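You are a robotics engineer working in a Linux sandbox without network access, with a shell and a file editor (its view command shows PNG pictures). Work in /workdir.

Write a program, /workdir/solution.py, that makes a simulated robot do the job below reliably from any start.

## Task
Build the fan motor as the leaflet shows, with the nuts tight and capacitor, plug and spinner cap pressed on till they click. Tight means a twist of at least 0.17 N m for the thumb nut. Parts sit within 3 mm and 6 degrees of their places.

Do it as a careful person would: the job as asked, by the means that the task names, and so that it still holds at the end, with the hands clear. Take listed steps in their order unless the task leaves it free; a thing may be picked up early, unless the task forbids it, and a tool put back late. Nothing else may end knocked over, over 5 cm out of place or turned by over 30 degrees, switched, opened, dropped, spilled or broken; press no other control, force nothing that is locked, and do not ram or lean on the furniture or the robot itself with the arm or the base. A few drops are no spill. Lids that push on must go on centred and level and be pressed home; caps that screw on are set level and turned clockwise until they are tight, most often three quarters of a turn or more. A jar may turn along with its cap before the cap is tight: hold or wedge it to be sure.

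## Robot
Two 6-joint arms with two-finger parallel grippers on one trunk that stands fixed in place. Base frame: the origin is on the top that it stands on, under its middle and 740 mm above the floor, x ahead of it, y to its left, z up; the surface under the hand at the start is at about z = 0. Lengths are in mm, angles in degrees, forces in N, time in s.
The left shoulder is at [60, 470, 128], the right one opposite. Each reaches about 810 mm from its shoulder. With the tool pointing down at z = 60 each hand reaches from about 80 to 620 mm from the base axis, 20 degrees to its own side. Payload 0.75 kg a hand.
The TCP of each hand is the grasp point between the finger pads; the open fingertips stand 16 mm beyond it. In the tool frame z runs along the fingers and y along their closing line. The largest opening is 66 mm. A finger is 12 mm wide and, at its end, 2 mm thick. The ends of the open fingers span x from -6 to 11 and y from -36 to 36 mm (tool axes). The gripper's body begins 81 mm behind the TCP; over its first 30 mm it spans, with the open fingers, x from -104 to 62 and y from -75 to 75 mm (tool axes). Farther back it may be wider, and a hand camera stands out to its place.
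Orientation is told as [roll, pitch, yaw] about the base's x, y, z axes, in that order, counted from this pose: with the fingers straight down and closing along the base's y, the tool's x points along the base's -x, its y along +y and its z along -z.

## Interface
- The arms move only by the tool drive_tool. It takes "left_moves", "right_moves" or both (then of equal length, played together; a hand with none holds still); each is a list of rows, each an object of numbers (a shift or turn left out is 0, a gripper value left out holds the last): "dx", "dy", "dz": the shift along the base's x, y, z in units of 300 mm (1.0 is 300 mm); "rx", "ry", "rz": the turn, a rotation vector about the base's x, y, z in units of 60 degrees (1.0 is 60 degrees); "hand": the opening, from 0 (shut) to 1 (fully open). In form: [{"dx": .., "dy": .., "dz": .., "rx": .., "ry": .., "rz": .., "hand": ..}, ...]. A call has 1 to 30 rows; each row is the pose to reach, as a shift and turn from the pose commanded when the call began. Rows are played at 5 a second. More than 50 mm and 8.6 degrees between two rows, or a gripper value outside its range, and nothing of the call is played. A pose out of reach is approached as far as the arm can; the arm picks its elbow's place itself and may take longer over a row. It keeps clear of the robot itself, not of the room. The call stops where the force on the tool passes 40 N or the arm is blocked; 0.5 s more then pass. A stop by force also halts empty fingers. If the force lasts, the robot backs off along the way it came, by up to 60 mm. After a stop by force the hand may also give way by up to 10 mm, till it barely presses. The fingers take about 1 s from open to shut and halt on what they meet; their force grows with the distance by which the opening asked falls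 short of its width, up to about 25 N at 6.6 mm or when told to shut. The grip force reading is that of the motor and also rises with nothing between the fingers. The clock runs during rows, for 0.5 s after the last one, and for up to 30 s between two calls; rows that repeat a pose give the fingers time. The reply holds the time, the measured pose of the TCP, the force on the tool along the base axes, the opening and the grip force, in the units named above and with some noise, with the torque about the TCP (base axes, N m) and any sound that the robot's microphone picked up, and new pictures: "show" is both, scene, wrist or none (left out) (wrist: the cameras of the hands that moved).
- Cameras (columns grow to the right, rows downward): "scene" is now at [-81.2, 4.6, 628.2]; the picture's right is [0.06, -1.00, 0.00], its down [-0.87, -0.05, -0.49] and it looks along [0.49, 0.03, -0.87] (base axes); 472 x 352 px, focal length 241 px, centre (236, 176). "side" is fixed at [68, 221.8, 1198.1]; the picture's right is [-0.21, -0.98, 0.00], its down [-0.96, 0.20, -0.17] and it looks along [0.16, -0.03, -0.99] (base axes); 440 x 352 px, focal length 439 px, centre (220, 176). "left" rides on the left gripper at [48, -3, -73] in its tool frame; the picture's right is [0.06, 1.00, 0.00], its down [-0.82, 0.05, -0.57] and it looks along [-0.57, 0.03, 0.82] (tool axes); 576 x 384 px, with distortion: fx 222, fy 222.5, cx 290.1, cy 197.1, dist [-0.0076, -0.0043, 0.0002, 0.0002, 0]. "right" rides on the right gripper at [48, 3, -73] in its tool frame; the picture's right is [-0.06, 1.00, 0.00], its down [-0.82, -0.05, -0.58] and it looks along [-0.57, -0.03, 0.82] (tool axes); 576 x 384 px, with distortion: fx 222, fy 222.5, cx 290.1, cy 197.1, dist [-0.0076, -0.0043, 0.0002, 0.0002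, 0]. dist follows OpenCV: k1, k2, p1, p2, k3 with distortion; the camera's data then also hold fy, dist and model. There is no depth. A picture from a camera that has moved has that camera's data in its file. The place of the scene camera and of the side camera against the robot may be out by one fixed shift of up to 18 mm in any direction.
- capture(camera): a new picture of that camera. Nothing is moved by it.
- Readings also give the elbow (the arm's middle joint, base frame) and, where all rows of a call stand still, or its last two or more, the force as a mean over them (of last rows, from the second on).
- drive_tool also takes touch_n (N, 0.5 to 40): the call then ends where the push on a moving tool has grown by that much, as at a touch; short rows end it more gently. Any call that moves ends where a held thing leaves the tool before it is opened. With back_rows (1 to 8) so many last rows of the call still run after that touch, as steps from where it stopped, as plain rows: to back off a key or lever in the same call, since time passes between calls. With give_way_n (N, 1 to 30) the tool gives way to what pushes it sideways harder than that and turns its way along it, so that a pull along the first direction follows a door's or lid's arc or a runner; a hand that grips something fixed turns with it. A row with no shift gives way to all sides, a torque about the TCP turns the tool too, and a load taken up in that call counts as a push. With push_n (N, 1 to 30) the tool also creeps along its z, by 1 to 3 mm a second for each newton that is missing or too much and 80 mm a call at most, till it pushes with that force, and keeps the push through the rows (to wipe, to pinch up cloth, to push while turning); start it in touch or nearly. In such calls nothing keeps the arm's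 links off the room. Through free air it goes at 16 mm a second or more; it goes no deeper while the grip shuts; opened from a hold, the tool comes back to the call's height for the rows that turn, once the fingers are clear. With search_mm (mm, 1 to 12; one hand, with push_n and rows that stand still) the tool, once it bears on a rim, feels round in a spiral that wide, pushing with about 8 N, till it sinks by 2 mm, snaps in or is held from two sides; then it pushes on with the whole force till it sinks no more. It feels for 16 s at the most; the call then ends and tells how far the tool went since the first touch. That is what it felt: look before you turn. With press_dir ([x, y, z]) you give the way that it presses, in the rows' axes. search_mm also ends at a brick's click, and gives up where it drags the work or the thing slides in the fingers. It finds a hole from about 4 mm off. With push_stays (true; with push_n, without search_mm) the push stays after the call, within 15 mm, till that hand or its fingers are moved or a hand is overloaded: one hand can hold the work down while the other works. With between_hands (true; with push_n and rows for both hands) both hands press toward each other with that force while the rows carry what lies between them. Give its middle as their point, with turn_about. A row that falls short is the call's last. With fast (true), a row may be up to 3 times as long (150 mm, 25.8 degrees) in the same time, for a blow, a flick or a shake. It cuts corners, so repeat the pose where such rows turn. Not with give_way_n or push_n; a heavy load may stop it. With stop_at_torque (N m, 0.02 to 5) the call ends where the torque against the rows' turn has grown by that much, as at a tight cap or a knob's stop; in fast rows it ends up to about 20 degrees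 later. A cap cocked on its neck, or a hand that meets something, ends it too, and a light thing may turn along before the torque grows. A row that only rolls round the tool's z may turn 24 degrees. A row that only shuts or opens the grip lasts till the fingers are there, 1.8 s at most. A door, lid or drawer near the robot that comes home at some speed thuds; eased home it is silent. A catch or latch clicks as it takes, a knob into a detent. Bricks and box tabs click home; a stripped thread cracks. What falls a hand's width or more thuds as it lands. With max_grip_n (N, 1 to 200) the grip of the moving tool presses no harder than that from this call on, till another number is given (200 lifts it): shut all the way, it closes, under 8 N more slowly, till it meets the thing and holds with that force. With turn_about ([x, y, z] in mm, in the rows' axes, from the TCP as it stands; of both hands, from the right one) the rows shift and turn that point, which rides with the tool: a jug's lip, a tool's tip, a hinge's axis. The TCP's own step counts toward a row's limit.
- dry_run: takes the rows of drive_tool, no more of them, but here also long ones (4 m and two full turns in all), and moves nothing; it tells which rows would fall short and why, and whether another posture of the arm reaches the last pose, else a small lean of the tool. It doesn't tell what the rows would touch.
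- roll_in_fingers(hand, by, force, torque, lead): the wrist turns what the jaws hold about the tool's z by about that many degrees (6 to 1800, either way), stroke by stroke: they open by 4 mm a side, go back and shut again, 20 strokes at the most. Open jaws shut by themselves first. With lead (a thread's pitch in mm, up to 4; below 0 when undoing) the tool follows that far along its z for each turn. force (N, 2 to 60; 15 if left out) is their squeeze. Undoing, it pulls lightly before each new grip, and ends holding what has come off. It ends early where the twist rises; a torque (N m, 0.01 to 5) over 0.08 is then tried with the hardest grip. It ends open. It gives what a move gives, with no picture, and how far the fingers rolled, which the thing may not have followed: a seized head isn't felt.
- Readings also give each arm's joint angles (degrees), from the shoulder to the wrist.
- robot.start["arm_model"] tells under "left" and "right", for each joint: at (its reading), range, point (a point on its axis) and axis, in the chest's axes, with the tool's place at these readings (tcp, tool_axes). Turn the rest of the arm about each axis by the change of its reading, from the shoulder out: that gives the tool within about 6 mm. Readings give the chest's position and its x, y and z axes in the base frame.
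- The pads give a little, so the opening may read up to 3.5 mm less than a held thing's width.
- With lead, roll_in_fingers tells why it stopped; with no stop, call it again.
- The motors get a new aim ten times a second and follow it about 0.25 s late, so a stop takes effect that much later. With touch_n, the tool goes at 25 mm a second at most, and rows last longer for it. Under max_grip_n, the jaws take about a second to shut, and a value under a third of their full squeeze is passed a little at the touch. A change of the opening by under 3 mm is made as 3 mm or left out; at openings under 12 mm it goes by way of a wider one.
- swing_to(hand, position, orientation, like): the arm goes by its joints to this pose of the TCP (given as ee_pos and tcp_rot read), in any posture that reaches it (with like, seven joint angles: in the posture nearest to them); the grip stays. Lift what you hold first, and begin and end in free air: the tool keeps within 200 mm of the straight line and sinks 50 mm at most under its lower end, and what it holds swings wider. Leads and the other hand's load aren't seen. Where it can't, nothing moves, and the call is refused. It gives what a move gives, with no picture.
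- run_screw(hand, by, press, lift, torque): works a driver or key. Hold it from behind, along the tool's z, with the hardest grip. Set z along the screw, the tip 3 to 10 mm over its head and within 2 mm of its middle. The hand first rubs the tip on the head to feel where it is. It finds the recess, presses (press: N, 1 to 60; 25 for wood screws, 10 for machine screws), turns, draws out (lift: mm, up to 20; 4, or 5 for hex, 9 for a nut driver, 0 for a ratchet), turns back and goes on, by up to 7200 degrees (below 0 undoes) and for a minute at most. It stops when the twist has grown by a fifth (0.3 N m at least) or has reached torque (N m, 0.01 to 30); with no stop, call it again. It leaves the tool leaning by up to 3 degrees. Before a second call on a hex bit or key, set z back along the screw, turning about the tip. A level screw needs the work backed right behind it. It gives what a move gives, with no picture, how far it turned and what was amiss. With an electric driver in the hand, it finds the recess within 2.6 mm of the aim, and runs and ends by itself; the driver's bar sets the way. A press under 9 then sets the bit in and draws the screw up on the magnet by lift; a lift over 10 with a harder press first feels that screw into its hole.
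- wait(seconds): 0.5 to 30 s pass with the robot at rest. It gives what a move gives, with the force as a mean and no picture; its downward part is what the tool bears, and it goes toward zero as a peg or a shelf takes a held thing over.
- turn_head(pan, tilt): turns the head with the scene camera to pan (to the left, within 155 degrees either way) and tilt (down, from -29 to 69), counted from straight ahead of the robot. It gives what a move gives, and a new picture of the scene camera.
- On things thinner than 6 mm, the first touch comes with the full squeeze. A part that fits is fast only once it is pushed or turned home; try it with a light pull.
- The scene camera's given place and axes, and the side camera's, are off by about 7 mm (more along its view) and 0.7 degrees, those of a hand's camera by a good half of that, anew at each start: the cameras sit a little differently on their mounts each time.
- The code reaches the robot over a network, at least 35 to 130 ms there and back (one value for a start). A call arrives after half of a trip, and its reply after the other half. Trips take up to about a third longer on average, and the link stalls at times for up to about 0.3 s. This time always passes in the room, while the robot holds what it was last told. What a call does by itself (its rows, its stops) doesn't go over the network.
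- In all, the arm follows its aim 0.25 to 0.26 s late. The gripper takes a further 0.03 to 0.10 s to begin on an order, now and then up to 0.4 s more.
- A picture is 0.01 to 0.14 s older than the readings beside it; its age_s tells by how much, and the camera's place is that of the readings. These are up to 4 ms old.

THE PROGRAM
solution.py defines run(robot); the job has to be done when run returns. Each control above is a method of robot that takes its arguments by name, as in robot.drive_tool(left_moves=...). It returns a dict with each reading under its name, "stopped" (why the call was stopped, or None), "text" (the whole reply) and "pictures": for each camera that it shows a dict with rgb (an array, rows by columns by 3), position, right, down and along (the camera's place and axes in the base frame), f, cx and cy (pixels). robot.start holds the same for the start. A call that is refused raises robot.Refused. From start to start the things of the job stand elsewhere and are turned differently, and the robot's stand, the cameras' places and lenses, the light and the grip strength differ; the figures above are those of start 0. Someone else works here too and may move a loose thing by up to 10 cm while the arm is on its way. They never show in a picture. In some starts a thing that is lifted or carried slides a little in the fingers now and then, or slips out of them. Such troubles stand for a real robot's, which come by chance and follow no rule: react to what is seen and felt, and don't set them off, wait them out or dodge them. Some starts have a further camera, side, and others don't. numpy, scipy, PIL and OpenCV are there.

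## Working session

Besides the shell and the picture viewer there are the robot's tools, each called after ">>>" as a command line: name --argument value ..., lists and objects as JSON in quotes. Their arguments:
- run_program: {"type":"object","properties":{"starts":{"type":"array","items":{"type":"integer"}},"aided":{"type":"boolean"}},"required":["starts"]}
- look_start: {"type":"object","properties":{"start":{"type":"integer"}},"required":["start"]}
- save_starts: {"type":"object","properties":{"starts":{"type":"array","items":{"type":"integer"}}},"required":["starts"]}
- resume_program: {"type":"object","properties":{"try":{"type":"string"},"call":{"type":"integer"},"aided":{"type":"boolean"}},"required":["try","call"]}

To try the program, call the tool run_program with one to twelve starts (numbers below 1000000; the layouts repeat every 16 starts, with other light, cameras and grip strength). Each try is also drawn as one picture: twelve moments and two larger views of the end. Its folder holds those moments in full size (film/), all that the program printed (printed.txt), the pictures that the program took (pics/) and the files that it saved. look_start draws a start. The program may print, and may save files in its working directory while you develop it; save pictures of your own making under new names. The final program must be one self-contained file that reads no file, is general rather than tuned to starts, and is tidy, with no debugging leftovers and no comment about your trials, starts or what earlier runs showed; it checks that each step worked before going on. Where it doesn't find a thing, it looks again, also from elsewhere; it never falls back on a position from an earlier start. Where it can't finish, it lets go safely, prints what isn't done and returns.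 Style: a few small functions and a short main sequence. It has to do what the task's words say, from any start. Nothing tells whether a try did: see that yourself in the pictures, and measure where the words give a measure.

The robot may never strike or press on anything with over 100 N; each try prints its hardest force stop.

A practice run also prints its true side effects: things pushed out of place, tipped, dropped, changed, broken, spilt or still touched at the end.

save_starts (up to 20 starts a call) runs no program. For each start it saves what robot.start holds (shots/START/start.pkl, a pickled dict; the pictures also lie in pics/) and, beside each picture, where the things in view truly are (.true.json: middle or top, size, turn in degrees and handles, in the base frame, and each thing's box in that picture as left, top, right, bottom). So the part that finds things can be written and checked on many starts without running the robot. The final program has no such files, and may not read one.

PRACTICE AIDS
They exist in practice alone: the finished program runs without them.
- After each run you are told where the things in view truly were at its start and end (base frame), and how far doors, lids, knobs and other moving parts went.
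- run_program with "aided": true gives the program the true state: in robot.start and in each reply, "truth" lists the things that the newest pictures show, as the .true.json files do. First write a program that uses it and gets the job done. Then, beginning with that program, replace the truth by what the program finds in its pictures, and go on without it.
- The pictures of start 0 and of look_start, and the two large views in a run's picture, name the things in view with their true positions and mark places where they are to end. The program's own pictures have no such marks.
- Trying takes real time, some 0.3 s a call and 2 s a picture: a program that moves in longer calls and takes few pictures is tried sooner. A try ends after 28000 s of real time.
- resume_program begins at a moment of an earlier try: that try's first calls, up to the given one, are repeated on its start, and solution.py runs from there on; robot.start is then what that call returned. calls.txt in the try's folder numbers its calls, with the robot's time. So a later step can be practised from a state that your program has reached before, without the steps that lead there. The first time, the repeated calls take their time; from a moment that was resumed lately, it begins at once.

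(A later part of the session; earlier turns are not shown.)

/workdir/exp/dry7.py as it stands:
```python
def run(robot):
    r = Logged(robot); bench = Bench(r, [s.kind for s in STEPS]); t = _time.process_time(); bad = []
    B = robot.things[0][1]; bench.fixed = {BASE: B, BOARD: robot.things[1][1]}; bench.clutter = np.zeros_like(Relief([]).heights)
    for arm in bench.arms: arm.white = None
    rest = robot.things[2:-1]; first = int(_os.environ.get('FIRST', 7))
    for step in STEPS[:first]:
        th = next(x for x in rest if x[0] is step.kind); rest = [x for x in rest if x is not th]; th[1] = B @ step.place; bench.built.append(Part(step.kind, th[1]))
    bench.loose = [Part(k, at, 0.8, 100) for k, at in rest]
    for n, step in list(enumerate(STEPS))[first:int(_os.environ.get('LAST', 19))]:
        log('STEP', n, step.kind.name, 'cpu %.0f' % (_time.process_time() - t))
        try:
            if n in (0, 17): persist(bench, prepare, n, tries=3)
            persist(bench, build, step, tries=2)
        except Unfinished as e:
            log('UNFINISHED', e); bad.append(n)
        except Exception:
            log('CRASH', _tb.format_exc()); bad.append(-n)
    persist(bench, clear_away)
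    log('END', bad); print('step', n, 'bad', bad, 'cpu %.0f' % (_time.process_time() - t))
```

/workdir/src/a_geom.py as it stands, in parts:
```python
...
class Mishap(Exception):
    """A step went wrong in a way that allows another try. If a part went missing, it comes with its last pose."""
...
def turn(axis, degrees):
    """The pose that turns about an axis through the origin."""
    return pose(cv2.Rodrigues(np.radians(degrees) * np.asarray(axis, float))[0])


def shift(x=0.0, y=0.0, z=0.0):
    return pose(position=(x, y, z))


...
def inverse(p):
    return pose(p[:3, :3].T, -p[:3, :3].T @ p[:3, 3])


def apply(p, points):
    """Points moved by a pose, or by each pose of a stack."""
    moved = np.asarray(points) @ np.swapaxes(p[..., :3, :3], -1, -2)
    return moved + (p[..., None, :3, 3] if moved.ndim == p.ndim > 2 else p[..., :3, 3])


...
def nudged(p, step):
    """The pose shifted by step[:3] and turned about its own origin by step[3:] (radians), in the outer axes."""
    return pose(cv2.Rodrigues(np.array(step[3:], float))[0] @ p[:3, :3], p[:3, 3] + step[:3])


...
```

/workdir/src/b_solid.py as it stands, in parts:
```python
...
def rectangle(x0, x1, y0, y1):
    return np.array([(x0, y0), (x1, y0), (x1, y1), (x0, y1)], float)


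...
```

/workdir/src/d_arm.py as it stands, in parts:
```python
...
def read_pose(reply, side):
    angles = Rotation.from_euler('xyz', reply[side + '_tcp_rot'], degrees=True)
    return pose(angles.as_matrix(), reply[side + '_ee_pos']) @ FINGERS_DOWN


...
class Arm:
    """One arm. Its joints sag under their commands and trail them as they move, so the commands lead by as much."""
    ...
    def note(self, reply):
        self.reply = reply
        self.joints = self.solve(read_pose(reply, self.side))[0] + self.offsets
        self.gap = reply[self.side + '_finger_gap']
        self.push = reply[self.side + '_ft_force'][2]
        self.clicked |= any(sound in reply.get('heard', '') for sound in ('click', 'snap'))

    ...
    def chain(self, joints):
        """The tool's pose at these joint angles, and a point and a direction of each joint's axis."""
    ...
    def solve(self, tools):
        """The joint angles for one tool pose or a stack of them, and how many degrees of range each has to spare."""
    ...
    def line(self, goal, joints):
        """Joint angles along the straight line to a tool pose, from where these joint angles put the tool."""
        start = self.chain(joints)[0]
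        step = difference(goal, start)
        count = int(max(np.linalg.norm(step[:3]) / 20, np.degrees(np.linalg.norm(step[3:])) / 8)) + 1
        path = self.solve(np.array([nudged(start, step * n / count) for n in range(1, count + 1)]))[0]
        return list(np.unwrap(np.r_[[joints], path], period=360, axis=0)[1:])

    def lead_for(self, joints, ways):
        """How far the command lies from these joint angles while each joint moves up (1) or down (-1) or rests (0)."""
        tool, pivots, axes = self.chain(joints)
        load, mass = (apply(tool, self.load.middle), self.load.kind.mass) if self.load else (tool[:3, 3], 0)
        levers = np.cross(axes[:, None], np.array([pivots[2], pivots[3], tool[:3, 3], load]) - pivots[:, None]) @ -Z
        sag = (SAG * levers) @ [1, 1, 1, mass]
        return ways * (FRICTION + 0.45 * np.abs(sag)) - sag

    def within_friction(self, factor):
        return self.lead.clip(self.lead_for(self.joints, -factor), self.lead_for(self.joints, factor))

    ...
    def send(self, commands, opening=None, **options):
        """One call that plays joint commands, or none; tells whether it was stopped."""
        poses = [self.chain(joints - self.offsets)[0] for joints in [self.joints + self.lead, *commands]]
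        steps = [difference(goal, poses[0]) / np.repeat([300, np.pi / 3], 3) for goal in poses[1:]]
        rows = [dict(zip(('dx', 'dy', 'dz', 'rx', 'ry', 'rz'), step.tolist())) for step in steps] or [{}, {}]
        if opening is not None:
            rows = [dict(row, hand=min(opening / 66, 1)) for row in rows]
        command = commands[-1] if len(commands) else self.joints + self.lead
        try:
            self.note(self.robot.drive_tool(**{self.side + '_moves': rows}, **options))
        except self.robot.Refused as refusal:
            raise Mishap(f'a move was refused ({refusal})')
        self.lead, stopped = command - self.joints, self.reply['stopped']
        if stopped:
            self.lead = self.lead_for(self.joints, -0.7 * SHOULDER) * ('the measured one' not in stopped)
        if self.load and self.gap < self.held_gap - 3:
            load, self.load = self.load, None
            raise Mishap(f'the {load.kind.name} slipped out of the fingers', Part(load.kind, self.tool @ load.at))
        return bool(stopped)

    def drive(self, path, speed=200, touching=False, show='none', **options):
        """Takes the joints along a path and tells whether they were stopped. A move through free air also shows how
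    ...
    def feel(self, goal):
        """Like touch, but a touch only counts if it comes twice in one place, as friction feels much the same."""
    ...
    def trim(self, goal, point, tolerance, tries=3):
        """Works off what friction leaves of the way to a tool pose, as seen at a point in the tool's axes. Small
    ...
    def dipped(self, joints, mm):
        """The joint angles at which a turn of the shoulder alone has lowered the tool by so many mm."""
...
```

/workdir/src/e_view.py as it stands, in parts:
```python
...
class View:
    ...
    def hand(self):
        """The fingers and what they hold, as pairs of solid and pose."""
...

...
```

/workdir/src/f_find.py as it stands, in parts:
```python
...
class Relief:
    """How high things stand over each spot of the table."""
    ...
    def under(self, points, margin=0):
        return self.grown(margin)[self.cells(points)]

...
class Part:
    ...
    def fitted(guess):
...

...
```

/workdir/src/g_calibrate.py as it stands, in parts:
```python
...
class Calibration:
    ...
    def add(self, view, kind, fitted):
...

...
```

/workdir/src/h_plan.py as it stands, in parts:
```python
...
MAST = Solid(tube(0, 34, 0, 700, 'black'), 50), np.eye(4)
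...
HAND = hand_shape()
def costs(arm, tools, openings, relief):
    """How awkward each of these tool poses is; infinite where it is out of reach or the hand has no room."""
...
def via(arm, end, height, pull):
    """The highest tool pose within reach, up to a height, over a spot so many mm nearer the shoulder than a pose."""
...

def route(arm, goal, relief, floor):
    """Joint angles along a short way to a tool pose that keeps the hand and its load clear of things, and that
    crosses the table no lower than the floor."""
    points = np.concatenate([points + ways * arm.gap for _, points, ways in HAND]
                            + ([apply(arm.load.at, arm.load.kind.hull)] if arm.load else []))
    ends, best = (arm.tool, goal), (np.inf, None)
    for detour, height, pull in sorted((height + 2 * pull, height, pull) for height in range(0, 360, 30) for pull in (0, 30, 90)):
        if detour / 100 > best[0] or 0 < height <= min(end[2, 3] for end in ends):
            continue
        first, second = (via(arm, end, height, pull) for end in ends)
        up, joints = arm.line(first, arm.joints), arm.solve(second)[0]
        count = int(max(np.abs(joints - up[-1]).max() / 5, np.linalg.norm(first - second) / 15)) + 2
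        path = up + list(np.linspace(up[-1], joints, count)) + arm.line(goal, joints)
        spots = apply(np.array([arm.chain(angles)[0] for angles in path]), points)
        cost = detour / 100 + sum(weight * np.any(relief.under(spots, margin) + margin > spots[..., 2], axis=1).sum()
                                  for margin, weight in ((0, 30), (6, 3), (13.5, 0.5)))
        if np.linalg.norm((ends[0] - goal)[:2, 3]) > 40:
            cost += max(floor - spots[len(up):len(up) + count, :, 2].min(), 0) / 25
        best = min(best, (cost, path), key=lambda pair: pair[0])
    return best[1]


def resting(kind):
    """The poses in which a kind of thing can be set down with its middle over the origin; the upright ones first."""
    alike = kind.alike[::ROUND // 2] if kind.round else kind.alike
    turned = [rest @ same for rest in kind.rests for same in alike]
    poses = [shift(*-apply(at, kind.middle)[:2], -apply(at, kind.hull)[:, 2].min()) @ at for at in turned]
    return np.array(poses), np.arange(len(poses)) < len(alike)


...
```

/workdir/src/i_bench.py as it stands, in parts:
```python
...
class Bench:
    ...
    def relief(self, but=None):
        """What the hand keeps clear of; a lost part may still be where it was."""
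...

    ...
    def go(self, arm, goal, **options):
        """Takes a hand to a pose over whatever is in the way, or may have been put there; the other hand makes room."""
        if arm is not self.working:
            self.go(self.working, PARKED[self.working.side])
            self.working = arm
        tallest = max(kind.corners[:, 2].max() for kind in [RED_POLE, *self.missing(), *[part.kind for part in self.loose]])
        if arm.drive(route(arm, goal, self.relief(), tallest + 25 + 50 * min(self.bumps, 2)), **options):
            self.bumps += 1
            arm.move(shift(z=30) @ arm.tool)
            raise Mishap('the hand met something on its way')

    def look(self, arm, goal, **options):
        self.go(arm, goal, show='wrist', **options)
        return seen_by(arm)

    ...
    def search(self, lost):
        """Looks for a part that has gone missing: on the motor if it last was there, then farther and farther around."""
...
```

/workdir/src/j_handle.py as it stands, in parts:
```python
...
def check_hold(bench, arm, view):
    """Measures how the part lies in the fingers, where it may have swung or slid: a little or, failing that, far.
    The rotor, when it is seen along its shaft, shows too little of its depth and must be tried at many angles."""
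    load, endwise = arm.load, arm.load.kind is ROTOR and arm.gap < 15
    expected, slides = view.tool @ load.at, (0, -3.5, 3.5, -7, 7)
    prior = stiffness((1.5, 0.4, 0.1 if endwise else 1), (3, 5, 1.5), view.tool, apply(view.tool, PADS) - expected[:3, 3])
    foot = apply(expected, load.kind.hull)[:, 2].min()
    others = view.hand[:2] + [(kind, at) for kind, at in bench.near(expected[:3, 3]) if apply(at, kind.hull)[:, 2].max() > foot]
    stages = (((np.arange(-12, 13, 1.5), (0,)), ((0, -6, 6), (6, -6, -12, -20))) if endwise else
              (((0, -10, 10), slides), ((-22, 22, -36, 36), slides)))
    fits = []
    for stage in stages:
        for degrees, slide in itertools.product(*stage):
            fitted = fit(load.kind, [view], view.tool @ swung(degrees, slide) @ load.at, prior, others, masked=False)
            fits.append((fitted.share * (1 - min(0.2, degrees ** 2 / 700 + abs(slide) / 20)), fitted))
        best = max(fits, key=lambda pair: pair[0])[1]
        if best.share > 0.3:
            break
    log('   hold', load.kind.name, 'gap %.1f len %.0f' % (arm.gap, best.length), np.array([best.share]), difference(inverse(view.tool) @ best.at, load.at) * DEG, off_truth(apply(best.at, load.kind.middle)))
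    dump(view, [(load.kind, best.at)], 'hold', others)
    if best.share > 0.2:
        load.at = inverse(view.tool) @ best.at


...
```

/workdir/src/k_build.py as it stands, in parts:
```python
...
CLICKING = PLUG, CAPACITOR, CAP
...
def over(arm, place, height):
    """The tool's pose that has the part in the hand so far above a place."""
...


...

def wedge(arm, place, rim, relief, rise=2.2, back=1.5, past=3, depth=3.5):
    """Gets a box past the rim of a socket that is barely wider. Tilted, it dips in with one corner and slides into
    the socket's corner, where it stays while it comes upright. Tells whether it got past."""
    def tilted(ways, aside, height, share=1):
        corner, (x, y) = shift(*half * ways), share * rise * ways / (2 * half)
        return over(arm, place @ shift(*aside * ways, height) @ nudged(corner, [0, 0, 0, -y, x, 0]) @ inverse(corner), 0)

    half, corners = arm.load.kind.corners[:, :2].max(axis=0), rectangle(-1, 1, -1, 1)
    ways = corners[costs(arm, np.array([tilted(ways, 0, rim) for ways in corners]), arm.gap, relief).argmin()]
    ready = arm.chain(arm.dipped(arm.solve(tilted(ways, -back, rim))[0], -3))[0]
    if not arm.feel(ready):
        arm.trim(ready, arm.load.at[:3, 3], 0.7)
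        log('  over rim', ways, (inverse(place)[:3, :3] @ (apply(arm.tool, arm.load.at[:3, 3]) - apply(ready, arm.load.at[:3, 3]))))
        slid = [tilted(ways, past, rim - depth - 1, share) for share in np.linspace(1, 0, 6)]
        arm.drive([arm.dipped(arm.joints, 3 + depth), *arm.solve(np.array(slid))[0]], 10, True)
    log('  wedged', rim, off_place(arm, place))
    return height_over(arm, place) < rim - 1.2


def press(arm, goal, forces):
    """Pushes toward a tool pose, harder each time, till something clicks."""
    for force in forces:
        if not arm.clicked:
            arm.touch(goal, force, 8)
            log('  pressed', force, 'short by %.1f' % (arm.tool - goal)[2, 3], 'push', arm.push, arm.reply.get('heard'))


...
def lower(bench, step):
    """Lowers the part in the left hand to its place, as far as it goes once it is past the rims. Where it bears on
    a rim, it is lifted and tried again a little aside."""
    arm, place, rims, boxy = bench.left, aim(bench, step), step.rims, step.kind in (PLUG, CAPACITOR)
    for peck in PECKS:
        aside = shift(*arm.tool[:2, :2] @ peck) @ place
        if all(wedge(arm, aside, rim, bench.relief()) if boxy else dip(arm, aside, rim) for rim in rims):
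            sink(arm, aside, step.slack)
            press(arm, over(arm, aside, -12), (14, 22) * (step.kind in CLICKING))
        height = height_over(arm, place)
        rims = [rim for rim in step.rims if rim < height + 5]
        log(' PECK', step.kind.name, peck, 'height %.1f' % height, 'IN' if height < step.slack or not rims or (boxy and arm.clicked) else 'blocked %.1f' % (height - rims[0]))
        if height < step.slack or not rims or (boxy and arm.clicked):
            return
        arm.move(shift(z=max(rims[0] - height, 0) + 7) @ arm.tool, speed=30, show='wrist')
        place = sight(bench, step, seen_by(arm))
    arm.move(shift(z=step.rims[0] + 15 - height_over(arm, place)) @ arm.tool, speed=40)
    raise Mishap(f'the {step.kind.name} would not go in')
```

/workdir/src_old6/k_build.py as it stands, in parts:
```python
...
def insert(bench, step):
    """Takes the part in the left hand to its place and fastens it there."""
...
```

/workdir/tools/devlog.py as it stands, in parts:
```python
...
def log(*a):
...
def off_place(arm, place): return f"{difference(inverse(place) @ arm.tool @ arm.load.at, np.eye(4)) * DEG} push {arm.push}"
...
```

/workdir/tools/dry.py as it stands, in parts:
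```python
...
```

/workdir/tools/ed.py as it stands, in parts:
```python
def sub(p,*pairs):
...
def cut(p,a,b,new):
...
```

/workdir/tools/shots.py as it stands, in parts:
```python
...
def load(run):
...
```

View /workdir/view/m.png

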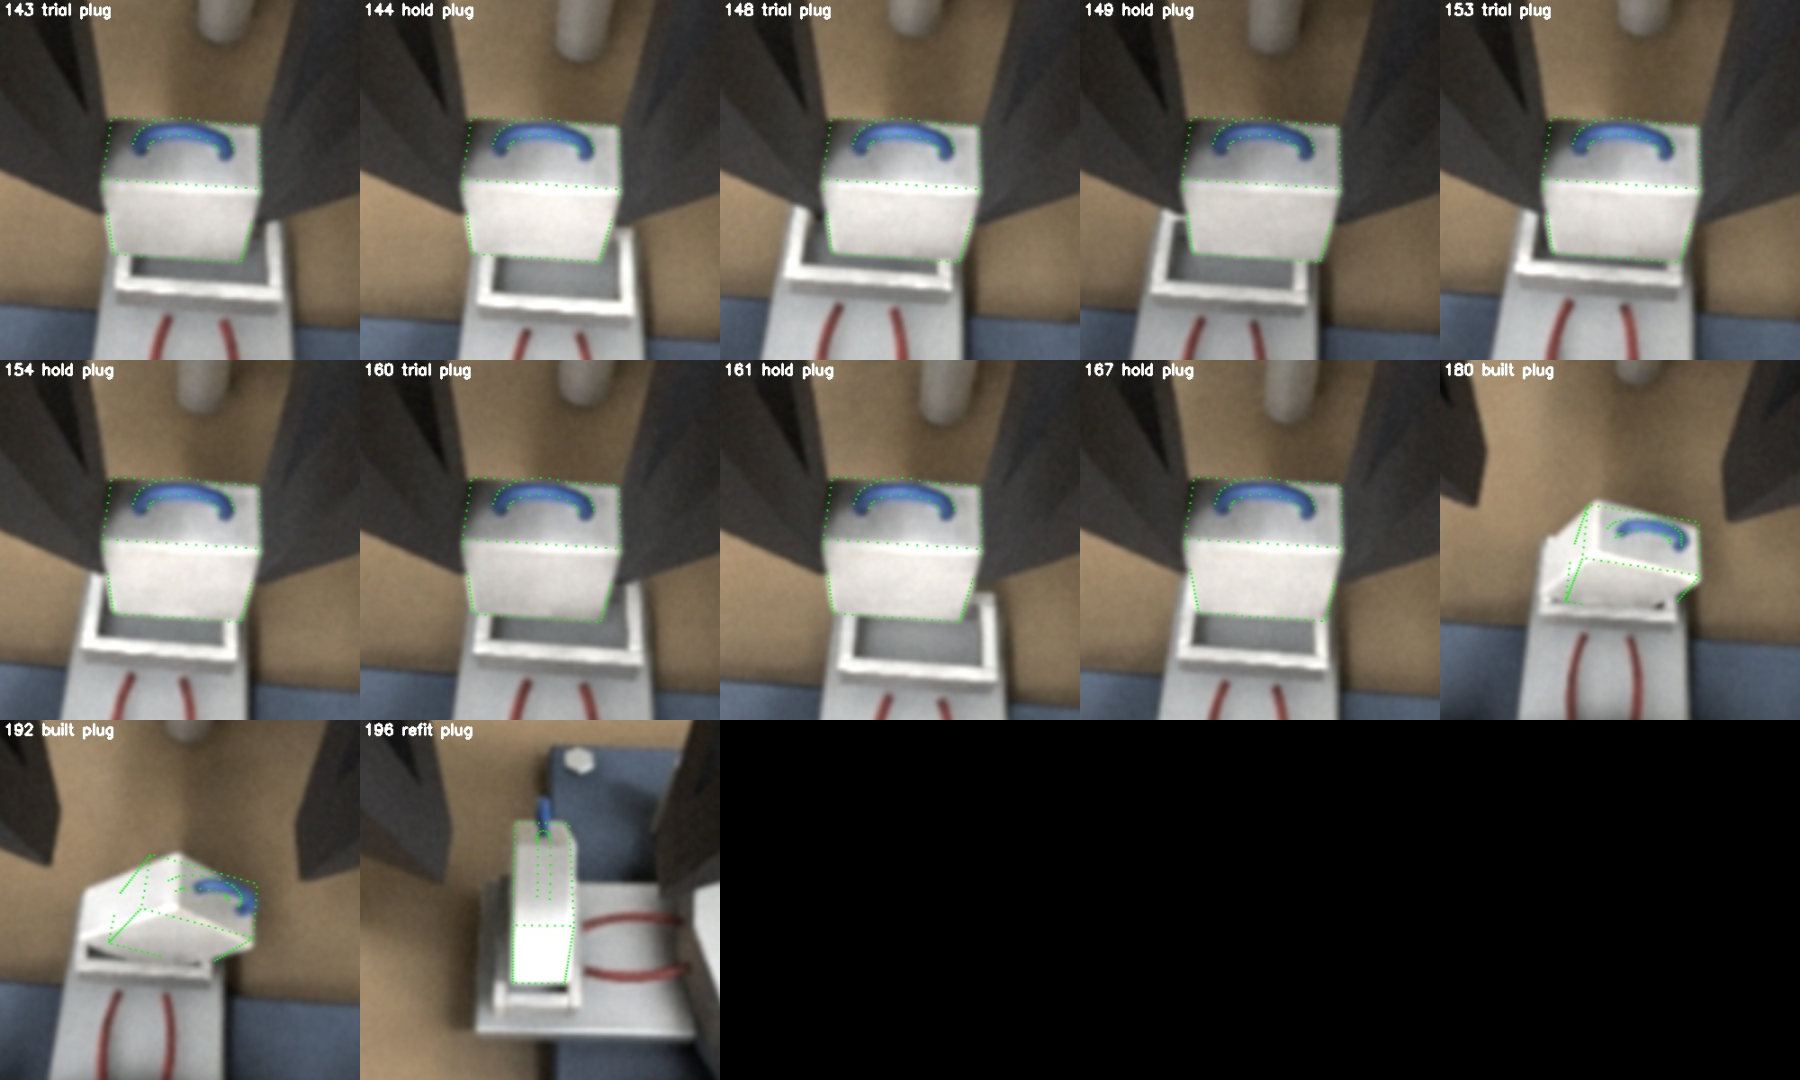

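```bash
cd /workdir; python3 - <<'EOF'
import re,glob,collections,numpy as np
for f in sorted(glob.glob('runs/019_*/dev.txt')):
    rows=collections.defaultdict(list); 
    L=open(f).read().split('\n')
    for i,l in enumerate(L):
        m=re.search(r'over rim \[(.*?)\] \[(.*?)\]',l)
        if m: ways=np.array(m[1].split(),float); err=np.array(m[2].split(),float)
        m=re.search(r'wedged (\S+) \[(.*?)\]',l)
        if m:
            o=np.array(m[2].split(),float); t=re.search(r'TRIAL (\w+) (\w)',L[i+1]); v=t[2] if t else 'B'
            if v in 'B': rows[m[1],v].append('(%d%d e%.1f,%.1f|%.1f,%.1f h%.1f)'%(ways[0]>0,ways[1]>0,*(err[:2]*ways),*(o[:2]*ways),o[2]))
    for k,v in rows.items(): print(f[14:16],k[0],' '.join(v[:7]))
EOF
```

```text
64 9 (11 e0.3,-0.1|4.2,1.2 h7.0) (01 e0.3,0.7|2.3,2.6 h6.8) (11 e-0.7,0.3|-0.3,1.1 h5.8) (11 e0.2,-0.0|-0.2,0.7 h6.1)
64 8.5 (00 e0.5,-0.4|-0.5,1.0 h6.5) (00 e-0.1,0.4|1.3,2.9 h7.6) (00 e0.4,-0.1|0.3,1.3 h6.2)
65 9 (01 e-1.2,-0.2|0.1,1.2 h7.7) (01 e0.5,-0.1|3.3,2.9 h7.2) (01 e0.8,-0.5|2.3,2.0 h7.1) (01 e-1.0,-0.7|-0.1,1.5 h6.0)
65 8.5 (00 e0.2,0.1|0.0,0.9 h5.8) (00 e0.7,-1.1|0.1,0.9 h5.4) (00 e-0.3,0.4|-0.2,0.3 h6.4) (00 e-0.6,0.8|-0.1,1.1 h6.1)
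66 9 (01 e0.0,-0.3|2.4,2.7 h6.4) (11 e-0.5,0.3|3.6,2.8 h6.5) (11 e-0.1,0.6|4.4,3.0 h6.9) (01 e0.1,-0.9|3.1,1.8 h6.3)
68 9 (01 e1.8,-0.2|0.4,-0.6 h6.6) (01 e-0.4,-0.3|0.2,-0.5 h7.8) (01 e-0.1,0.1|0.3,-0.3 h8.4) (01 e0.8,-1.4|0.3,-0.6 h7.0)
68 8.5 (10 e-0.1,0.8|2.7,5.4 h9.8) (00 e0.4,0.8|2.3,3.8 h7.2) (00 e0.8,0.0|2.7,3.3 h6.6) (00 e-0.2,-0.0|1.7,3.7 h7.6) (00 e-0.4,0.5|2.5,4.7 h7.7) (00 e-0.1,0.1|-0.1,2.0 h5.3)
69 9 (01 e0.3,-0.0|-0.1,0.5 h7.5) (11 e0.2,-0.6|-0.1,-0.9 h8.4) (11 e-0.3,0.3|-0.3,0.5 h6.8) (11 e0.0,-0.5|0.2,0.3 h6.5)
69 8.5 (00 e0.2,0.1|0.0,0.5 h6.2) (00 e-0.4,0.5|-0.3,0.2 h6.0) (00 e0.1,0.2|-0.3,0.4 h6.2) (00 e0.4,0.0|-0.2,0.5 h6.6)
70 9 (01 e0.2,-0.4|0.1,-0.1 h8.4) (01 e0.4,-0.2|0.1,1.7 h9.3) (01 e0.7,-0.6|0.4,1.2 h8.2) (01 e-0.3,-0.8|-0.4,0.2 h8.9) (01 e0.2,0.1|0.3,1.4 h9.2) (01 e-0.1,-0.1|-0.2,-0.8 h8.8) (01 e-0.8,-0.1|0.6,0.7 h8.6)
70 8.5 (00 e0.3,-0.3|0.0,0.5 h5.8) (00 e0.4,0.8|2.9,5.5 h8.3) (00 e-1.8,0.3|0.2,0.5 h4.7) (00 e-0.7,0.5|-0.5,2.9 h8.1) (00 e0.3,-0.6|-0.2,2.1 h8.4) (00 e0.5,-0.1|-0.2,1.4 h5.8)
71 9 (01 e-0.4,-0.6|0.1,-0.0 h8.2) (01 e0.1,0.2|0.4,0.2 h7.7) (01 e-0.7,-0.0|0.4,-0.1 h7.0) (01 e0.4,-0.2|0.1,-0.4 h7.5)
71 8.5 (00 e-0.1,-0.1|-0.3,0.5 h6.0) (00 e0.3,-0.5|-0.1,0.6 h6.3) (00 e0.3,-0.2|-0.2,0.6 h6.3) (00 e0.3,0.9|-0.3,0.7 h6.5)
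72 9 (01 e0.3,0.4|0.1,0.7 h7.5) (01 e-0.1,-0.3|0.6,0.7 h8.3) (11 e0.5,0.0|-0.4,0.3 h6.4) (01 e-0.3,0.5|4.0,3.1 h6.2)
72 8.5 (00 e1.0,0.1|1.8,5.2 h8.5) (10 e0.5,-0.2|0.3,0.8 h7.0) (10 e-0.7,0.1|0.5,1.0 h6.7) (10 e-0.5,0.7|0.4,0.9 h6.7)
73 9 (01 e0.5,1.1|0.1,0.5 h7.6) (01 e-0.0,0.5|0.3,1.1 h8.5) (01 e0.3,-0.1|0.3,1.0 h8.1) (01 e1.1,0.0|0.4,1.1 h8.4) (01 e-0.3,0.3|0.4,-0.1 h8.0) (01 e0.3,0.8|0.6,2.1 h7.6)
73 8.5 (00 e0.3,0.8|-0.2,0.4 h7.3) (00 e-0.1,-0.0|-0.2,0.3 h5.9) (00 e0.1,-1.0|1.2,5.3 h8.4) (00 e-0.3,-1.4|0.0,0.5 h5.8)
74 9 (01 e0.2,-0.5|2.0,3.3 h7.8) (11 e0.0,0.2|0.4,0.0 h7.9) (01 e-0.6,0.0|-0.3,-0.1 h7.9) (01 e-0.2,-0.2|-0.1,-0.5 h7.6)
74 8.5 (00 e-0.0,0.8|-0.3,0.6 h5.3) (00 e0.3,0.4|1.5,2.3 h8.0) (00 e-0.6,0.6|-0.0,0.6 h5.8) (00 e0.4,-0.4|0.0,0.4 h4.9)
```

```bash
cd /workdir; python3 - <<'EOF'
import re,glob,collections,numpy as np
S=collections.defaultdict(list)
for f in sorted(glob.glob('runs/01[5-9]_*/dev.txt')):
    last=None
    for l in open(f):
        m=re.search(r'\[(\d+) .*hold (.*?) gap (\S+) len (\d+) \[(.*?)\] \[(.*?)\](.*)',l)
        if m:
            d=np.array(m[6].split(),float); S[m[2]].append(float(m[5]))
            if np.linalg.norm(d[3:])>14 or np.linalg.norm(d[:3])>9: print(f[5:16],m[1],m[2],'gap',m[3],'len',m[4],'share',m[5],'prev',last,d.round(0),m[7][:40])
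            last=(m[4],m[5])
for k,v in S.items(): print(k,len(v),np.percentile(v,[1,5,25,50]).round(2))
EOF
```

```text
Traceback (most recent call last):
  File "<stdin>", line 8, in <module>
ValueError: could not convert string to float: '0.61 0.61'
```

```bash
cd /workdir; python3 - <<'EOF'
import re,glob,collections,numpy as np
S=collections.defaultdict(list)
for f in sorted(glob.glob('runs/01[7-9]_*/dev.txt')):
    last=None
    for l in open(f):
        m=re.search(r'\[(\d+) .*hold (.*?) gap (\S+) len (\d+) \[(\S*?)\] \[(.*?)\](.*)',l)
        if m:
            d=np.array(m[6].split(),float); S[m[2]].append(float(m[5]))
            if np.linalg.norm(d[3:])>14 or np.linalg.norm(d[:3])>9: print(f[5:16],m[1],m[2],'gap',m[3],'len',m[4],'share',m[5],'prev',last,d.round(0),m[7][:40])
            last=(m[4],m[5])
for k,v in S.items(): print(k,len(v),np.percentile(v,[1,5,25,50]).round(2))
EOF
```

```text
018_start47 198 red pole gap 12.7 len 1236 share 0.26 prev ('567', '0.48') [-1. -0.  9.  3. -2.  1.]  TRUE [ 7.4 -4.7  7.4] tilt 91
018_start47 350 rotor gap 7.5 len 898 share 0.27 prev ('631', '0.47') [-22.   1.  10.  -0. -10.   0.]  TRUE [ 1.1 -0.9  7.4] tilt 11
018_start48 867 impeller gap 40.8 len 1595 share 0.16 prev ('311', '0.46') [-12.   1.  -4.   0. -36.   1.]  TRUE [-1.   7.   1.6] tilt 9
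018_start48 870 impeller gap 40.8 len 1603 share 0.16 prev ('1595', '0.16') [-12.   0.  -4.  -0. -36.   1.]  TRUE [0.9 6.5 2. ] tilt 9
018_start48 876 impeller gap 40.8 len 1592 share 0.16 prev ('1603', '0.16') [-12.   0.  -5.  -0. -36.   1.]  TRUE [1.5 6.7 1.5] tilt 10
018_start48 881 impeller gap 40.8 len 1606 share 0.16 prev ('1592', '0.16') [-12.   0.  -5.   0. -35.   1.]  TRUE [1.3 6.9 2. ] tilt 9
018_start48 888 impeller gap 40.8 len 1603 share 0.17 prev ('1606', '0.16') [-12.   0.  -4.   0. -36.   1.]  TRUE [1.  7.2 1.9] tilt 9
018_start48 893 impeller gap 40.8 len 1601 share 0.16 prev ('1603', '0.17') [-12.   0.  -5.   0. -36.   1.]  TRUE [1.4 6.5 2.1] tilt 9
018_start48 900 impeller gap 40.8 len 1597 share 0.16 prev ('1601', '0.16') [-12.   0.  -5.   0. -36.   1.]  TRUE [1.5 6.2 1.4] tilt 9
018_start48 904 impeller gap 40.8 len 1599 share 0.16 prev ('1597', '0.16') [-12.   0.  -5.   0. -36.   1.]  TRUE [0.6 6.8 1.9] tilt 9
018_start48 911 impeller gap 40.8 len 1611 share 0.17 prev ('1599', '0.16') [-12.   0.  -4.   0. -35.   1.]  TRUE [0.9 7.1 1.3] tilt 10
018_start48 917 impeller gap 40.8 len 1602 share 0.17 prev ('1611', '0.17') [-12.   0.  -5.   0. -36.   1.]  TRUE [1.2 6.7 2. ] tilt 9
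018_start48 923 impeller gap 40.8 len 1595 share 0.17 prev ('1602', '0.17') [-12.   0.  -5.   0. -36.   1.]  TRUE [0.8 7.  1.9] tilt 10
018_start48 930 impeller gap 40.8 len 1597 share 0.17 prev ('1595', '0.17') [-12.   0.  -5.   0. -36.   1.]  TRUE [0.6 6.8 1.6] tilt 10
018_start50 1219 thumb nut gap 20.6 len 215 share 0.43 prev ('307', '0.67') [ -3.   1.   4.  -0. -16.   1.]  TRUE [0.4 2.1 7.3] tilt 54
018_start50 1553 capacitor gap 36.9 len 362 share 0.46 prev ('690', '0.35') [ -8.   0.  -2.  -0. -17.  -1.]  TRUE [-55.5  93.  -40.5] tilt 0
018_start55 1071 impeller gap 40.7 len 1516 share 0.14 prev ('288', '0.51') [-12.   0.  -3.   1. -35.   1.]  TRUE [-13.6  11.2   0.5] tilt 9
018_start57 1200 capacitor gap 36.7 len 347 share 0.47 prev ('618', '0.46') [ -7.   0.  -2.  -1. -16.  -0.]  TRUE [-3.6 56.1 -8.8] tilt 2
018_start57 1352 capacitor gap 36.7 len 344 share 0.49 prev ('610', '0.39') [ -7.   0.  -2.  -1. -15.   0.]  TRUE [-4.  59.1  0.5] tilt 2
018_start57 1378 capacitor gap 36.7 len 270 share 0.37 prev ('371', '0.36') [ 2. -0.  9.  2.  9. -0.]  TRUE [ 0.9 50.3  5.2] tilt 2
018_start57 1428 capacitor gap 36.7 len 352 share 0.4 prev ('341', '0.39') [ -7.  -0.  -2.   1. -16.   0.]  TRUE [123.   -7.1  56.1] tilt 0
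018_start58 1679 capacitor gap 36.9 len 630 share 0.44 prev ('630', '0.31') [-12.   0. -11.  -1. -36.   0.]  TRUE [-1.3 57.2 -7.4] tilt 2
018_start59 877 plug gap 22.8 len 259 share 0.7 prev ('330', '0.42') [ 6. -0.  3.  1. 14.  0.]  TRUE [128.9 156.8  70.3] tilt 0
019_start64 291 capacitor gap 36.7 len 479 share 0.36 prev ('644', '0.35') [-12.   0. -11.  -1. -34.  -0.]  TRUE [-68.2  32.1 -42.8] tilt 0
thumb nut 515 [0.38 0.44 0.5  0.55]
spinner cap 22 [0.25 0.31 0.34 0.42]
bearing 63 [0.41 0.45 0.5  0.53]
stator yoke 27 [0.37 0.38 0.44 0.48]
red pole 86 [0.26 0.31 0.36 0.42]
yellow pole 102 [0.28 0.31 0.35 0.44]
rotor 48 [0.23 0.27 0.38 0.41]
spacer 29 [0.4  0.42 0.45 0.49]
end shield 20 [0.35 0.37 0.39 0.42]
plug 281 [0.33 0.37 0.42 0.51]
capacitor 305 [0.26 0.31 0.34 0.38]
drive collar 35 [0.35 0.39 0.45 0.49]
impeller 111 [0.13 0.16 0.32 0.36]
```

```bash
cd /workdir; cat > /tmp/q.py <<'EOF'
import sys; sys.path.insert(0,'/workdir/tools')
from dev import *
import re
def L(f):
    o=[]; f=open(f,'rb')
    while True:
        try: o.append(pickle.load(f))
        except EOFError: return o
near=[]
for f in sorted(glob.glob('/workdir/runs/01[3-9]_*/log.pkl')):
    l=L(f); st=l[0][2]
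    if 'arm_model' not in st: continue
    arms={}
    for s in ('left','right'):
        a=Arm.__new__(Arm); a.sign=1 if s=='left' else -1; a.shoulder=np.array([60,470.*a.sign,128]); arms[s]=a
    seen=0
    for n,(name,kw,o) in enumerate(l):
        if 'left_ee_pos' not in o: continue
        for s,a in arms.items():
            if s+'_moves' not in kw: continue
            T=read_pose(o,s); j=a.solve(T)[0]; _,P,_=a.chain(j)
            fore=np.linspace(P[2],P[3],20); hand=np.linspace(P[3],T[:3,3]-81*T[:3,2],8)
            d=(np.linalg.norm(fore[:,:2],axis=1).min(),np.linalg.norm(hand[:,:2],axis=1).min())
            m=[x for x in o['text'].split('\n') if 'out of reach' in x]
            if m and seen<2: seen+=1; print(f[14:25],n,s,np.round(d),'wrist',P[3].round(),'tcp',T[:3,3].round(),j.round(),m[0][55:150])
            if not m: near.append((min(d),*d,f[14:25],n,s,P[3].round()))
near.sort(key=lambda x:x[0]); done=set()
for x in near[:300]:
    if x[3] not in done: done.add(x[3]); print(np.round(x[1:3]),*x[3:])
    if len(done)>9: break
EOF
python3 /tmp/q.py
```

```text
014_start30 626 left [356. 422.] wrist [420.  62. 393.] tcp [413.  80. 195.] [ 49.  50.  16.  -2. 119.  62.] n: row 2 (row 2: the arm is stretched; short by 8.0 mm and 1.0 degrees)
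015_start33 51 left [92. 70.] wrist [-19.  90. 427.] tcp [ -3.  55. 231.] [102.   6.  83.  -6.  82.  59.] n: row 13 (row 13: the arm would meet the robot's body; short by 20.0 mm and 2.0 degrees)
015_start33 52 left [92. 69.] wrist [-19.  90. 427.] tcp [ -3.  54. 231.] [102.   6.  83.  -6.  82.  59.] n: row 1 (row 1: the arm would meet the robot's body; short by 17.0 mm and 0.0 degrees)
015_start34 132 left [416. 352.] wrist [123. 398. 217.] tcp [132. 280.  55.] [ 49. -39. 166.  45.  30. -79.] n: row 11 (row 11: the arm would meet the robot's body; short by 5.0 mm and 0.0 degrees)
015_start38 700 left [367. 386.] wrist [349. 165. 345.] tcp [356. 168. 145.] [  47.   13.   89.   -2.   78. -175.] n: row 11 (row 11: joint 6 at its end (1 is at the shoulder); short by 5.0 mm and 1.0 degrees)
015_start38 702 left [368. 387.] wrist [350. 165. 337.] tcp [357. 168. 137.] [  46.   14.   90.   -2.   76. -175.] n: row 4 (row 4: joint 6 at its end (1 is at the shoulder); short by 6.0 mm and 1.0 degrees)
015_start43 563 left [379. 427.] wrist [408. 133. 341.] tcp [404. 132. 142.] [  44.   26.   70.    1.   85. -175.] n: row 2 (row 2: joint 6 at its end (1 is at the shoulder); short by 6.0 mm and 1.0 degrees)
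015_start43 565 left [382. 430.] wrist [408. 140. 333.] tcp [407. 135. 134.] [  43.   25.   72.    1.   82. -175.] n: row 5 (row 5: joint 6 at its end (1 is at the shoulder); short by 7.0 mm and 1.0 degrees)
018_start47 346 left [344. 417.] wrist [416.  35. 355.] tcp [451. -32. 170.] [51. 55. 15.  4. 88. -7.] n: row 1 (row 1: the arm is stretched; short by 10.0 mm and 1.0 degrees)
018_start50 161 left [417. 353.] wrist [128. 397. 216.] tcp [134. 280.  54.] [ 47. -37. 166.  47.  31. -82.] n: row 6 (row 6: the arm would meet the robot's body; short by 7.0 mm and 0.0 degrees)
018_start57 1494 left [267. 325.] wrist [331. -59. 247.] tcp [322.  30.  69.] [ 63.  66.  13. -11. 125. -32.] n: row 1 (row 1: joint 5 at its end (1 is at the shoulder); short by 12.0 mm and 1.0 degrees)
018_start58 1683 left [265. 322.] wrist [327. -61. 226.] tcp [319.  56.  64.] [ 63.  63.  24. -16. 126. -34.] n: row 2 (row 2: joint 5 at its end (1 is at the shoulder); short by 7.0 mm and 1.0 degrees)
018_start58 1686 left [265. 322.] wrist [327. -62. 218.] tcp [319.  54.  56.] [ 63.  64.  23. -16. 125. -33.] n: row 3 (row 3: joint 5 at its end (1 is at the shoulder); short by 4.0 mm and 0.0 degrees)
019_start64 295 left [243. 303.] wrist [298. -73. 216.] tcp [308.  57.  65.] [ 66.  62.  28. -22. 125. -31.] n: row 2 (row 2: joint 5 at its end (1 is at the shoulder); short by 6.0 mm and 2.0 degrees)
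019_start64 296 left [242. 302.] wrist [296. -74. 215.] tcp [308.  57.  65.] [ 67.  62.  28. -23. 125. -31.] n: row 2 (row 2: joint 5 at its end (1 is at the shoulder); short by 8.0 mm and 3.0 degrees)
019_start66 208 left [60. 57.] wrist [ 43.  41. 234.] tcp [ 99. -77.  83.] [ 92.  22.  97. -40.  29.   7.] n: row 11 (row 11: the arm would meet the robot's body; short by 18.0 mm and 5.0 degrees)
019_start66 209 left [60. 57.] wrist [ 43.  43. 236.] tcp [ 98. -75.  84.] [ 92.  22.  98. -39.  29.   6.] n: row 1 (row 1: the arm would meet the robot's body; short by 13.0 mm and 4.0 degrees)
[ 46. 114.] 018_start55 109 left [  42. -106.  283.]
[ 54. 116.] 018_start48 48 left [  52. -103.  279.]
[ 54. 115.] 015_start32 43 left [  53. -102.  281.]
[61. 57.] 019_start66 212 left [ 43.  43. 236.]
[ 67. 117.] 014_start22 439 left [ 69. -95. 247.]
[ 69. 128.] 015_start34 400 left [  71. -107.  251.]
[ 70. 135.] 018_start50 458 left [  72. -114.  214.]
[ 87. 133.] 019_start68 96 left [ 93. -95. 303.]
[ 88. 129.] 019_start64 53 left [ 94. -88. 284.]
[ 88. 141.] 018_start45 1390 left [  95. -105.  241.]
```

```bash
cd /workdir; cat > /tmp/e3.py <<'EOF'
import sys; sys.path.insert(0,'/workdir/tools')
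from ed import *
cut('src/k_build.py', 'def wedge(', 'def press(', '''def wedge(arm, place, rim, relief):
    """Gets a box past the rim of a socket that is barely wider. Tilted, it dips in with one corner and slides into
    the socket's corner, where it stays while it comes upright. Tells whether that corner stopped it."""
    def tilted(ways, aside, height, rise=2.6):
        corner, (x, y) = shift(*half * ways), rise * ways / (2 * half)
        return over(arm, place @ shift(*aside * ways, height) @ nudged(corner, [0, 0, 0, -y, x, 0]) @ inverse(corner), 0)

    half, corners = arm.load.kind.corners[:, :2].max(axis=0), rectangle(-1, 1, -1, 1)
    ways = corners[costs(arm, np.array([tilted(ways, 0, rim) for ways in corners]), arm.gap, relief).argmin()]
    ready = arm.chain(arm.dipped(arm.solve(tilted(ways, -2, rim))[0], -3))[0]
    if arm.feel(ready):
        return False
    arm.trim(ready, arm.load.at[:3, 3], 0.7)
    log('  over rim', ways, (inverse(place)[:3, :3] @ (apply(arm.tool, arm.load.at[:3, 3]) - apply(ready, arm.load.at[:3, 3]))))
    slid = np.array([tilted(ways, 3.4, rim - 5.5, rise) for rise in np.linspace(2.6, 0, 6)])
    arm.drive([arm.dipped(arm.joints, 8), *arm.solve(slid)[0]], 10, True)
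    log('  wedged', rim, off_place(arm, place))
    return np.max((inverse(place) @ arm.tool @ arm.load.at)[:2, 3] * ways) < 2.3


''')
sub('src/k_build.py', ('(14, 22) * (step.kind in CLICKING)', '(14, 19) * (step.kind in CLICKING)'))
sub('src/j_handle.py', ('''    for stage in stages:
''', '''    for odds, stage in zip((1, 0.85), stages):
'''), ('fits.append((fitted.share * (1 -', 'fits.append((odds * fitted.share * np.sqrt(fitted.length) * (1 -'))
sub('src/d_arm.py', ('''        except self.robot.Refused as refusal:
            raise''', '''        except self.robot.Refused as refusal:
            self.lead = self.lead_for(self.joints, 0)
            raise'''),
 ('''        self.lead, stopped = command - self.joints, self.reply['stopped']
''', '''        self.lead, stopped = command - self.joints, self.reply['stopped']
        if 'out of reach' in self.reply['text']:
            self.lead = self.within_friction(1)
'''))
cut('src/h_plan.py', 'def route(', 'def resting(', '''def route(arm, goal, relief, floor):
    """Joint angles along a short way to a tool pose that keeps the hand and its load clear of things, and that
    crosses the table no lower than the floor. Near the mast it may swing out round it."""
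    points = np.concatenate([points + ways * arm.gap for _, points, ways in HAND]
                            + ([apply(arm.load.at, arm.load.kind.hull)] if arm.load else []))
    ends, best = (arm.tool, goal), (np.inf, None)
    swings = (0, 10, 22) if max(arm.joints[0], arm.solve(goal)[0][0]) > 78 else (0,)
    for detour, height, pull, swing in sorted((height + 2 * pull + 6 * swing, height, pull, swing) for height in range(0, 360, 30)
                                              for pull in (0, 30, 90) for swing in swings):
        if detour / 100 > best[0] or 0 < height <= min(end[2, 3] for end in ends):
            continue
        first, second = (via(arm, end, height, pull) for end in ends)
        up, joints = arm.line(first, arm.joints), arm.solve(second)[0]
        count = int(max(np.abs(joints - up[-1]).max() / 5, np.linalg.norm(first - second) / 15, swing)) + 2
        across = np.linspace(up[-1], joints, count)
        across[:, 0] -= swing * np.sin(np.linspace(0, np.pi, count))
        path = up + list(across) + arm.line(goal, joints)
        spots = apply(np.array([arm.chain(angles)[0] for angles in path]), points)
        cost = detour / 100 + sum(weight * np.any(relief.under(spots, margin) + margin > spots[..., 2], axis=1).sum()
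                                  for margin, weight in ((0, 30), (6, 3), (13.5, 0.5)))
        if np.linalg.norm((ends[0] - goal)[:2, 3]) > 40:
            too_low = (floor - spots[len(up):len(up) + count, :, 2].min(axis=1)).clip(0)
            cost += too_low.max() / 50 + too_low.mean() / 20
        best = min(best, (cost, path), key=lambda pair: pair[0])
    return best[1]


''')
sub('src/i_bench.py', ('''            raise Mishap('the hand met something on its way')
''', '''            raise Mishap('the hand met something on its way')
        if np.linalg.norm((arm.tool - goal)[:3, 3]) > 60:
            arm.shunned.append(goal)
            raise Mishap('the arm could not get past the robot itself')
'''))
EOF
python3 /tmp/e3.py; cat > /tmp/q2.py <<'EOF'
import sys; sys.path.insert(0,'/workdir/tools')
from dev import *
import time
f=open('/workdir/runs/019_start66/log.pkl','rb'); l=[]
while True:
    try: l.append(pickle.load(f))
    except EOFError: break
a=Arm.__new__(Arm); a.sign=1; a.side='left'; a.shoulder=np.array([60,470.,128]); a.offsets=np.zeros(6); a.clicked=False; a.load=None; a.note(l[207][2])
T=a.tool; 
for yaw in (0,30,60,-30,-60,-90):
    goal=shift(110,144,50)@turn(Z,yaw)@shift(*-T[:3,3])@T
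    rel=Relief([MAST]); c=costs(a,goal[None],40,rel)
    t=time.process_time(); p=route(a,goal,rel,167); W=np.array([a.chain(j)[1][3] for j in p]); print(yaw,c,len(p),'min wrist',np.linalg.norm(W[:,:2],axis=1).min().round(),'j1',np.array(p)[:,0].min().round(),'cpu %.2f'%(time.process_time()-t))
EOF
python3 /tmp/q2.py; grep -n "'text'\|text=" tools/fake.py | head -3
```

```text
Traceback (most recent call last):
  File "/tmp/q2.py", line 12, in <module>
    rel=Relief([MAST]); c=costs(a,goal[None],40,rel)
                          ~~~~~^^^^^^^^^^^^^^^^^^^^^
  File "/workdir/src/h_plan.py", line 89, in costs
    for shunned in arm.shunned:
                   ^^^^^^^^^^^
AttributeError: 'Arm' object has no attribute 'shunned'
```

```bash
cd /workdir; sed -i 's/a.load=None; a.note/a.load=None; a.shunned=[]; a.note/' /tmp/q2.py; python3 /tmp/q2.py; grep -n "stopped" tools/fake.py | head -5
```

```text
0 [2.64] 26 min wrist 95.0 j1 68.0 cpu 2.86
30 [1.75] 26 min wrist 95.0 j1 74.0 cpu 2.93
60 [1.67] 26 min wrist 95.0 j1 75.0 cpu 2.89
-30 [2.68] 36 min wrist 95.0 j1 57.0 cpu 3.02
-60 [2.54] 36 min wrist 95.0 j1 49.0 cpu 3.21
-90 [inf] 39 min wrist 95.0 j1 48.0 cpu 3.31
33:        s.o['time_s']=s.t; s.o['stopped']=None; s.o['heard']='snap' if s.n%7==0 else ''; s.o['pictures']=s.picture(show) if show else {}; return dict(s.o)
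63:            if down: o['stopped']='torque'
69:        return dict(s.out(),stopped='the torque')
```

```bash
cd /workdir; sed -i "s/s.o\['stopped'\]=None;/s.o['stopped']=None; s.o['text']='';/" tools/fake.py; FIRST=12 LAST=19 timeout 550 python3 tools/dry.py exp/dry7.py 0; grep -E "STEP|PECK|MISHAP|SEEN|CRASH|Error|UNFIN|wedged" /tmp/dry0/dev.txt | cut -c1-160 | tail -40
```

```text
call 20 left out of reach [258.56  95.8  196.5 ] [  62.84   11.09   81.77   -1.69   84.9  -175.31]
call 20 left out of reach [252.88  98.59 196.41] [ 63.6   10.1   83.17  -2.21  84.53 179.75]
call 41 left out of reach [366.2  125.5  216.57] [  48.37   19.11   66.27    0.01   92.5  -175.02]
call 41 left out of reach [367.41 137.11 221.67] [  47.28   17.47   67.75    0.01   92.69 -179.87]
call 41 left out of reach [368.21 148.73 226.54] [ 46.19  15.84  69.24   0.01  92.87 175.28]
step 18 bad [-12, -13] cpu 55
calls 186 pics 44 t 415.19999999999925
[0 0s] STEP 12 thumb nut cpu 0
[10 20s]  PECK thumb nut (0, 0) height 3.8 IN
[12 22s]  SEEN thumb nut released at 3.8 [1.34 1.29 1.29] [ 0.    0.05  5.19 -0.08  0.14 -0.12] OFF 
[19 31s] CRASH Traceback (most recent call last):
KeyError: 'left'
[19 31s] STEP 13 thumb nut cpu 4
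[30 57s]  PECK thumb nut (0, 0) height 3.8 IN
[32 60s]  SEEN thumb nut released at 3.9 [1.32 1.25 1.25] [-0.01  0.11  5.13  0.04  0.05 -0.17] OFF 
[39 67s] CRASH Traceback (most recent call last):
KeyError: 'left'
[39 67s] STEP 14 plug cpu 9
[67 143s]   wedged 9 [-3.42  3.4   3.43  0.01  0.    0.01] push -0.2
[67 143s]  PECK plug (0, 0) height 3.4 IN
[69 146s]  SEEN plug released at 3.4 [1.16 1.19 1.11] [-0.15  0.36  0.07  0.69  0.6   0.17] sits 
[69 146s] STEP 15 capacitor cpu 18
[99 220s]   wedged 8.5 [ 3.35 -3.36  3.11  0.01  0.01  0.  ] push -0.2
[99 220s]  PECK capacitor (0, 0) height 3.1 IN
[101 222s]  SEEN capacitor released at 3.1 [1.24 1.21 1.2 ] [-0.26  0.49 -0.02  1.07  0.56 -0.21] sits 
[101 222s] STEP 16 drive collar cpu 28
[131 297s]  PECK drive collar (0, 0) height -6.2 IN
[133 299s]  SEEN drive collar released at -6.3 [1.04] [-0.08  0.07 -0.23  0.05 -0.02 -0.71] sits 
[133 299s] STEP 17 impeller cpu 39
[147 331s]  PECK impeller (0, 0) height -6.2 IN
[149 334s]  SEEN impeller released at -6.2 [1.14] [ 0.01  0.09 -0.03  0.01 -0.01 -0.  ] sits 
[149 334s] STEP 18 spinner cap cpu 43
[180 406s]  PECK spinner cap (0, 0) height -12.0 IN
[182 409s]  SEEN spinner cap released at -11.9 [1.21] [ 0.01  0.04 -0.45  0.04  0.1  -0.09] sits 
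```

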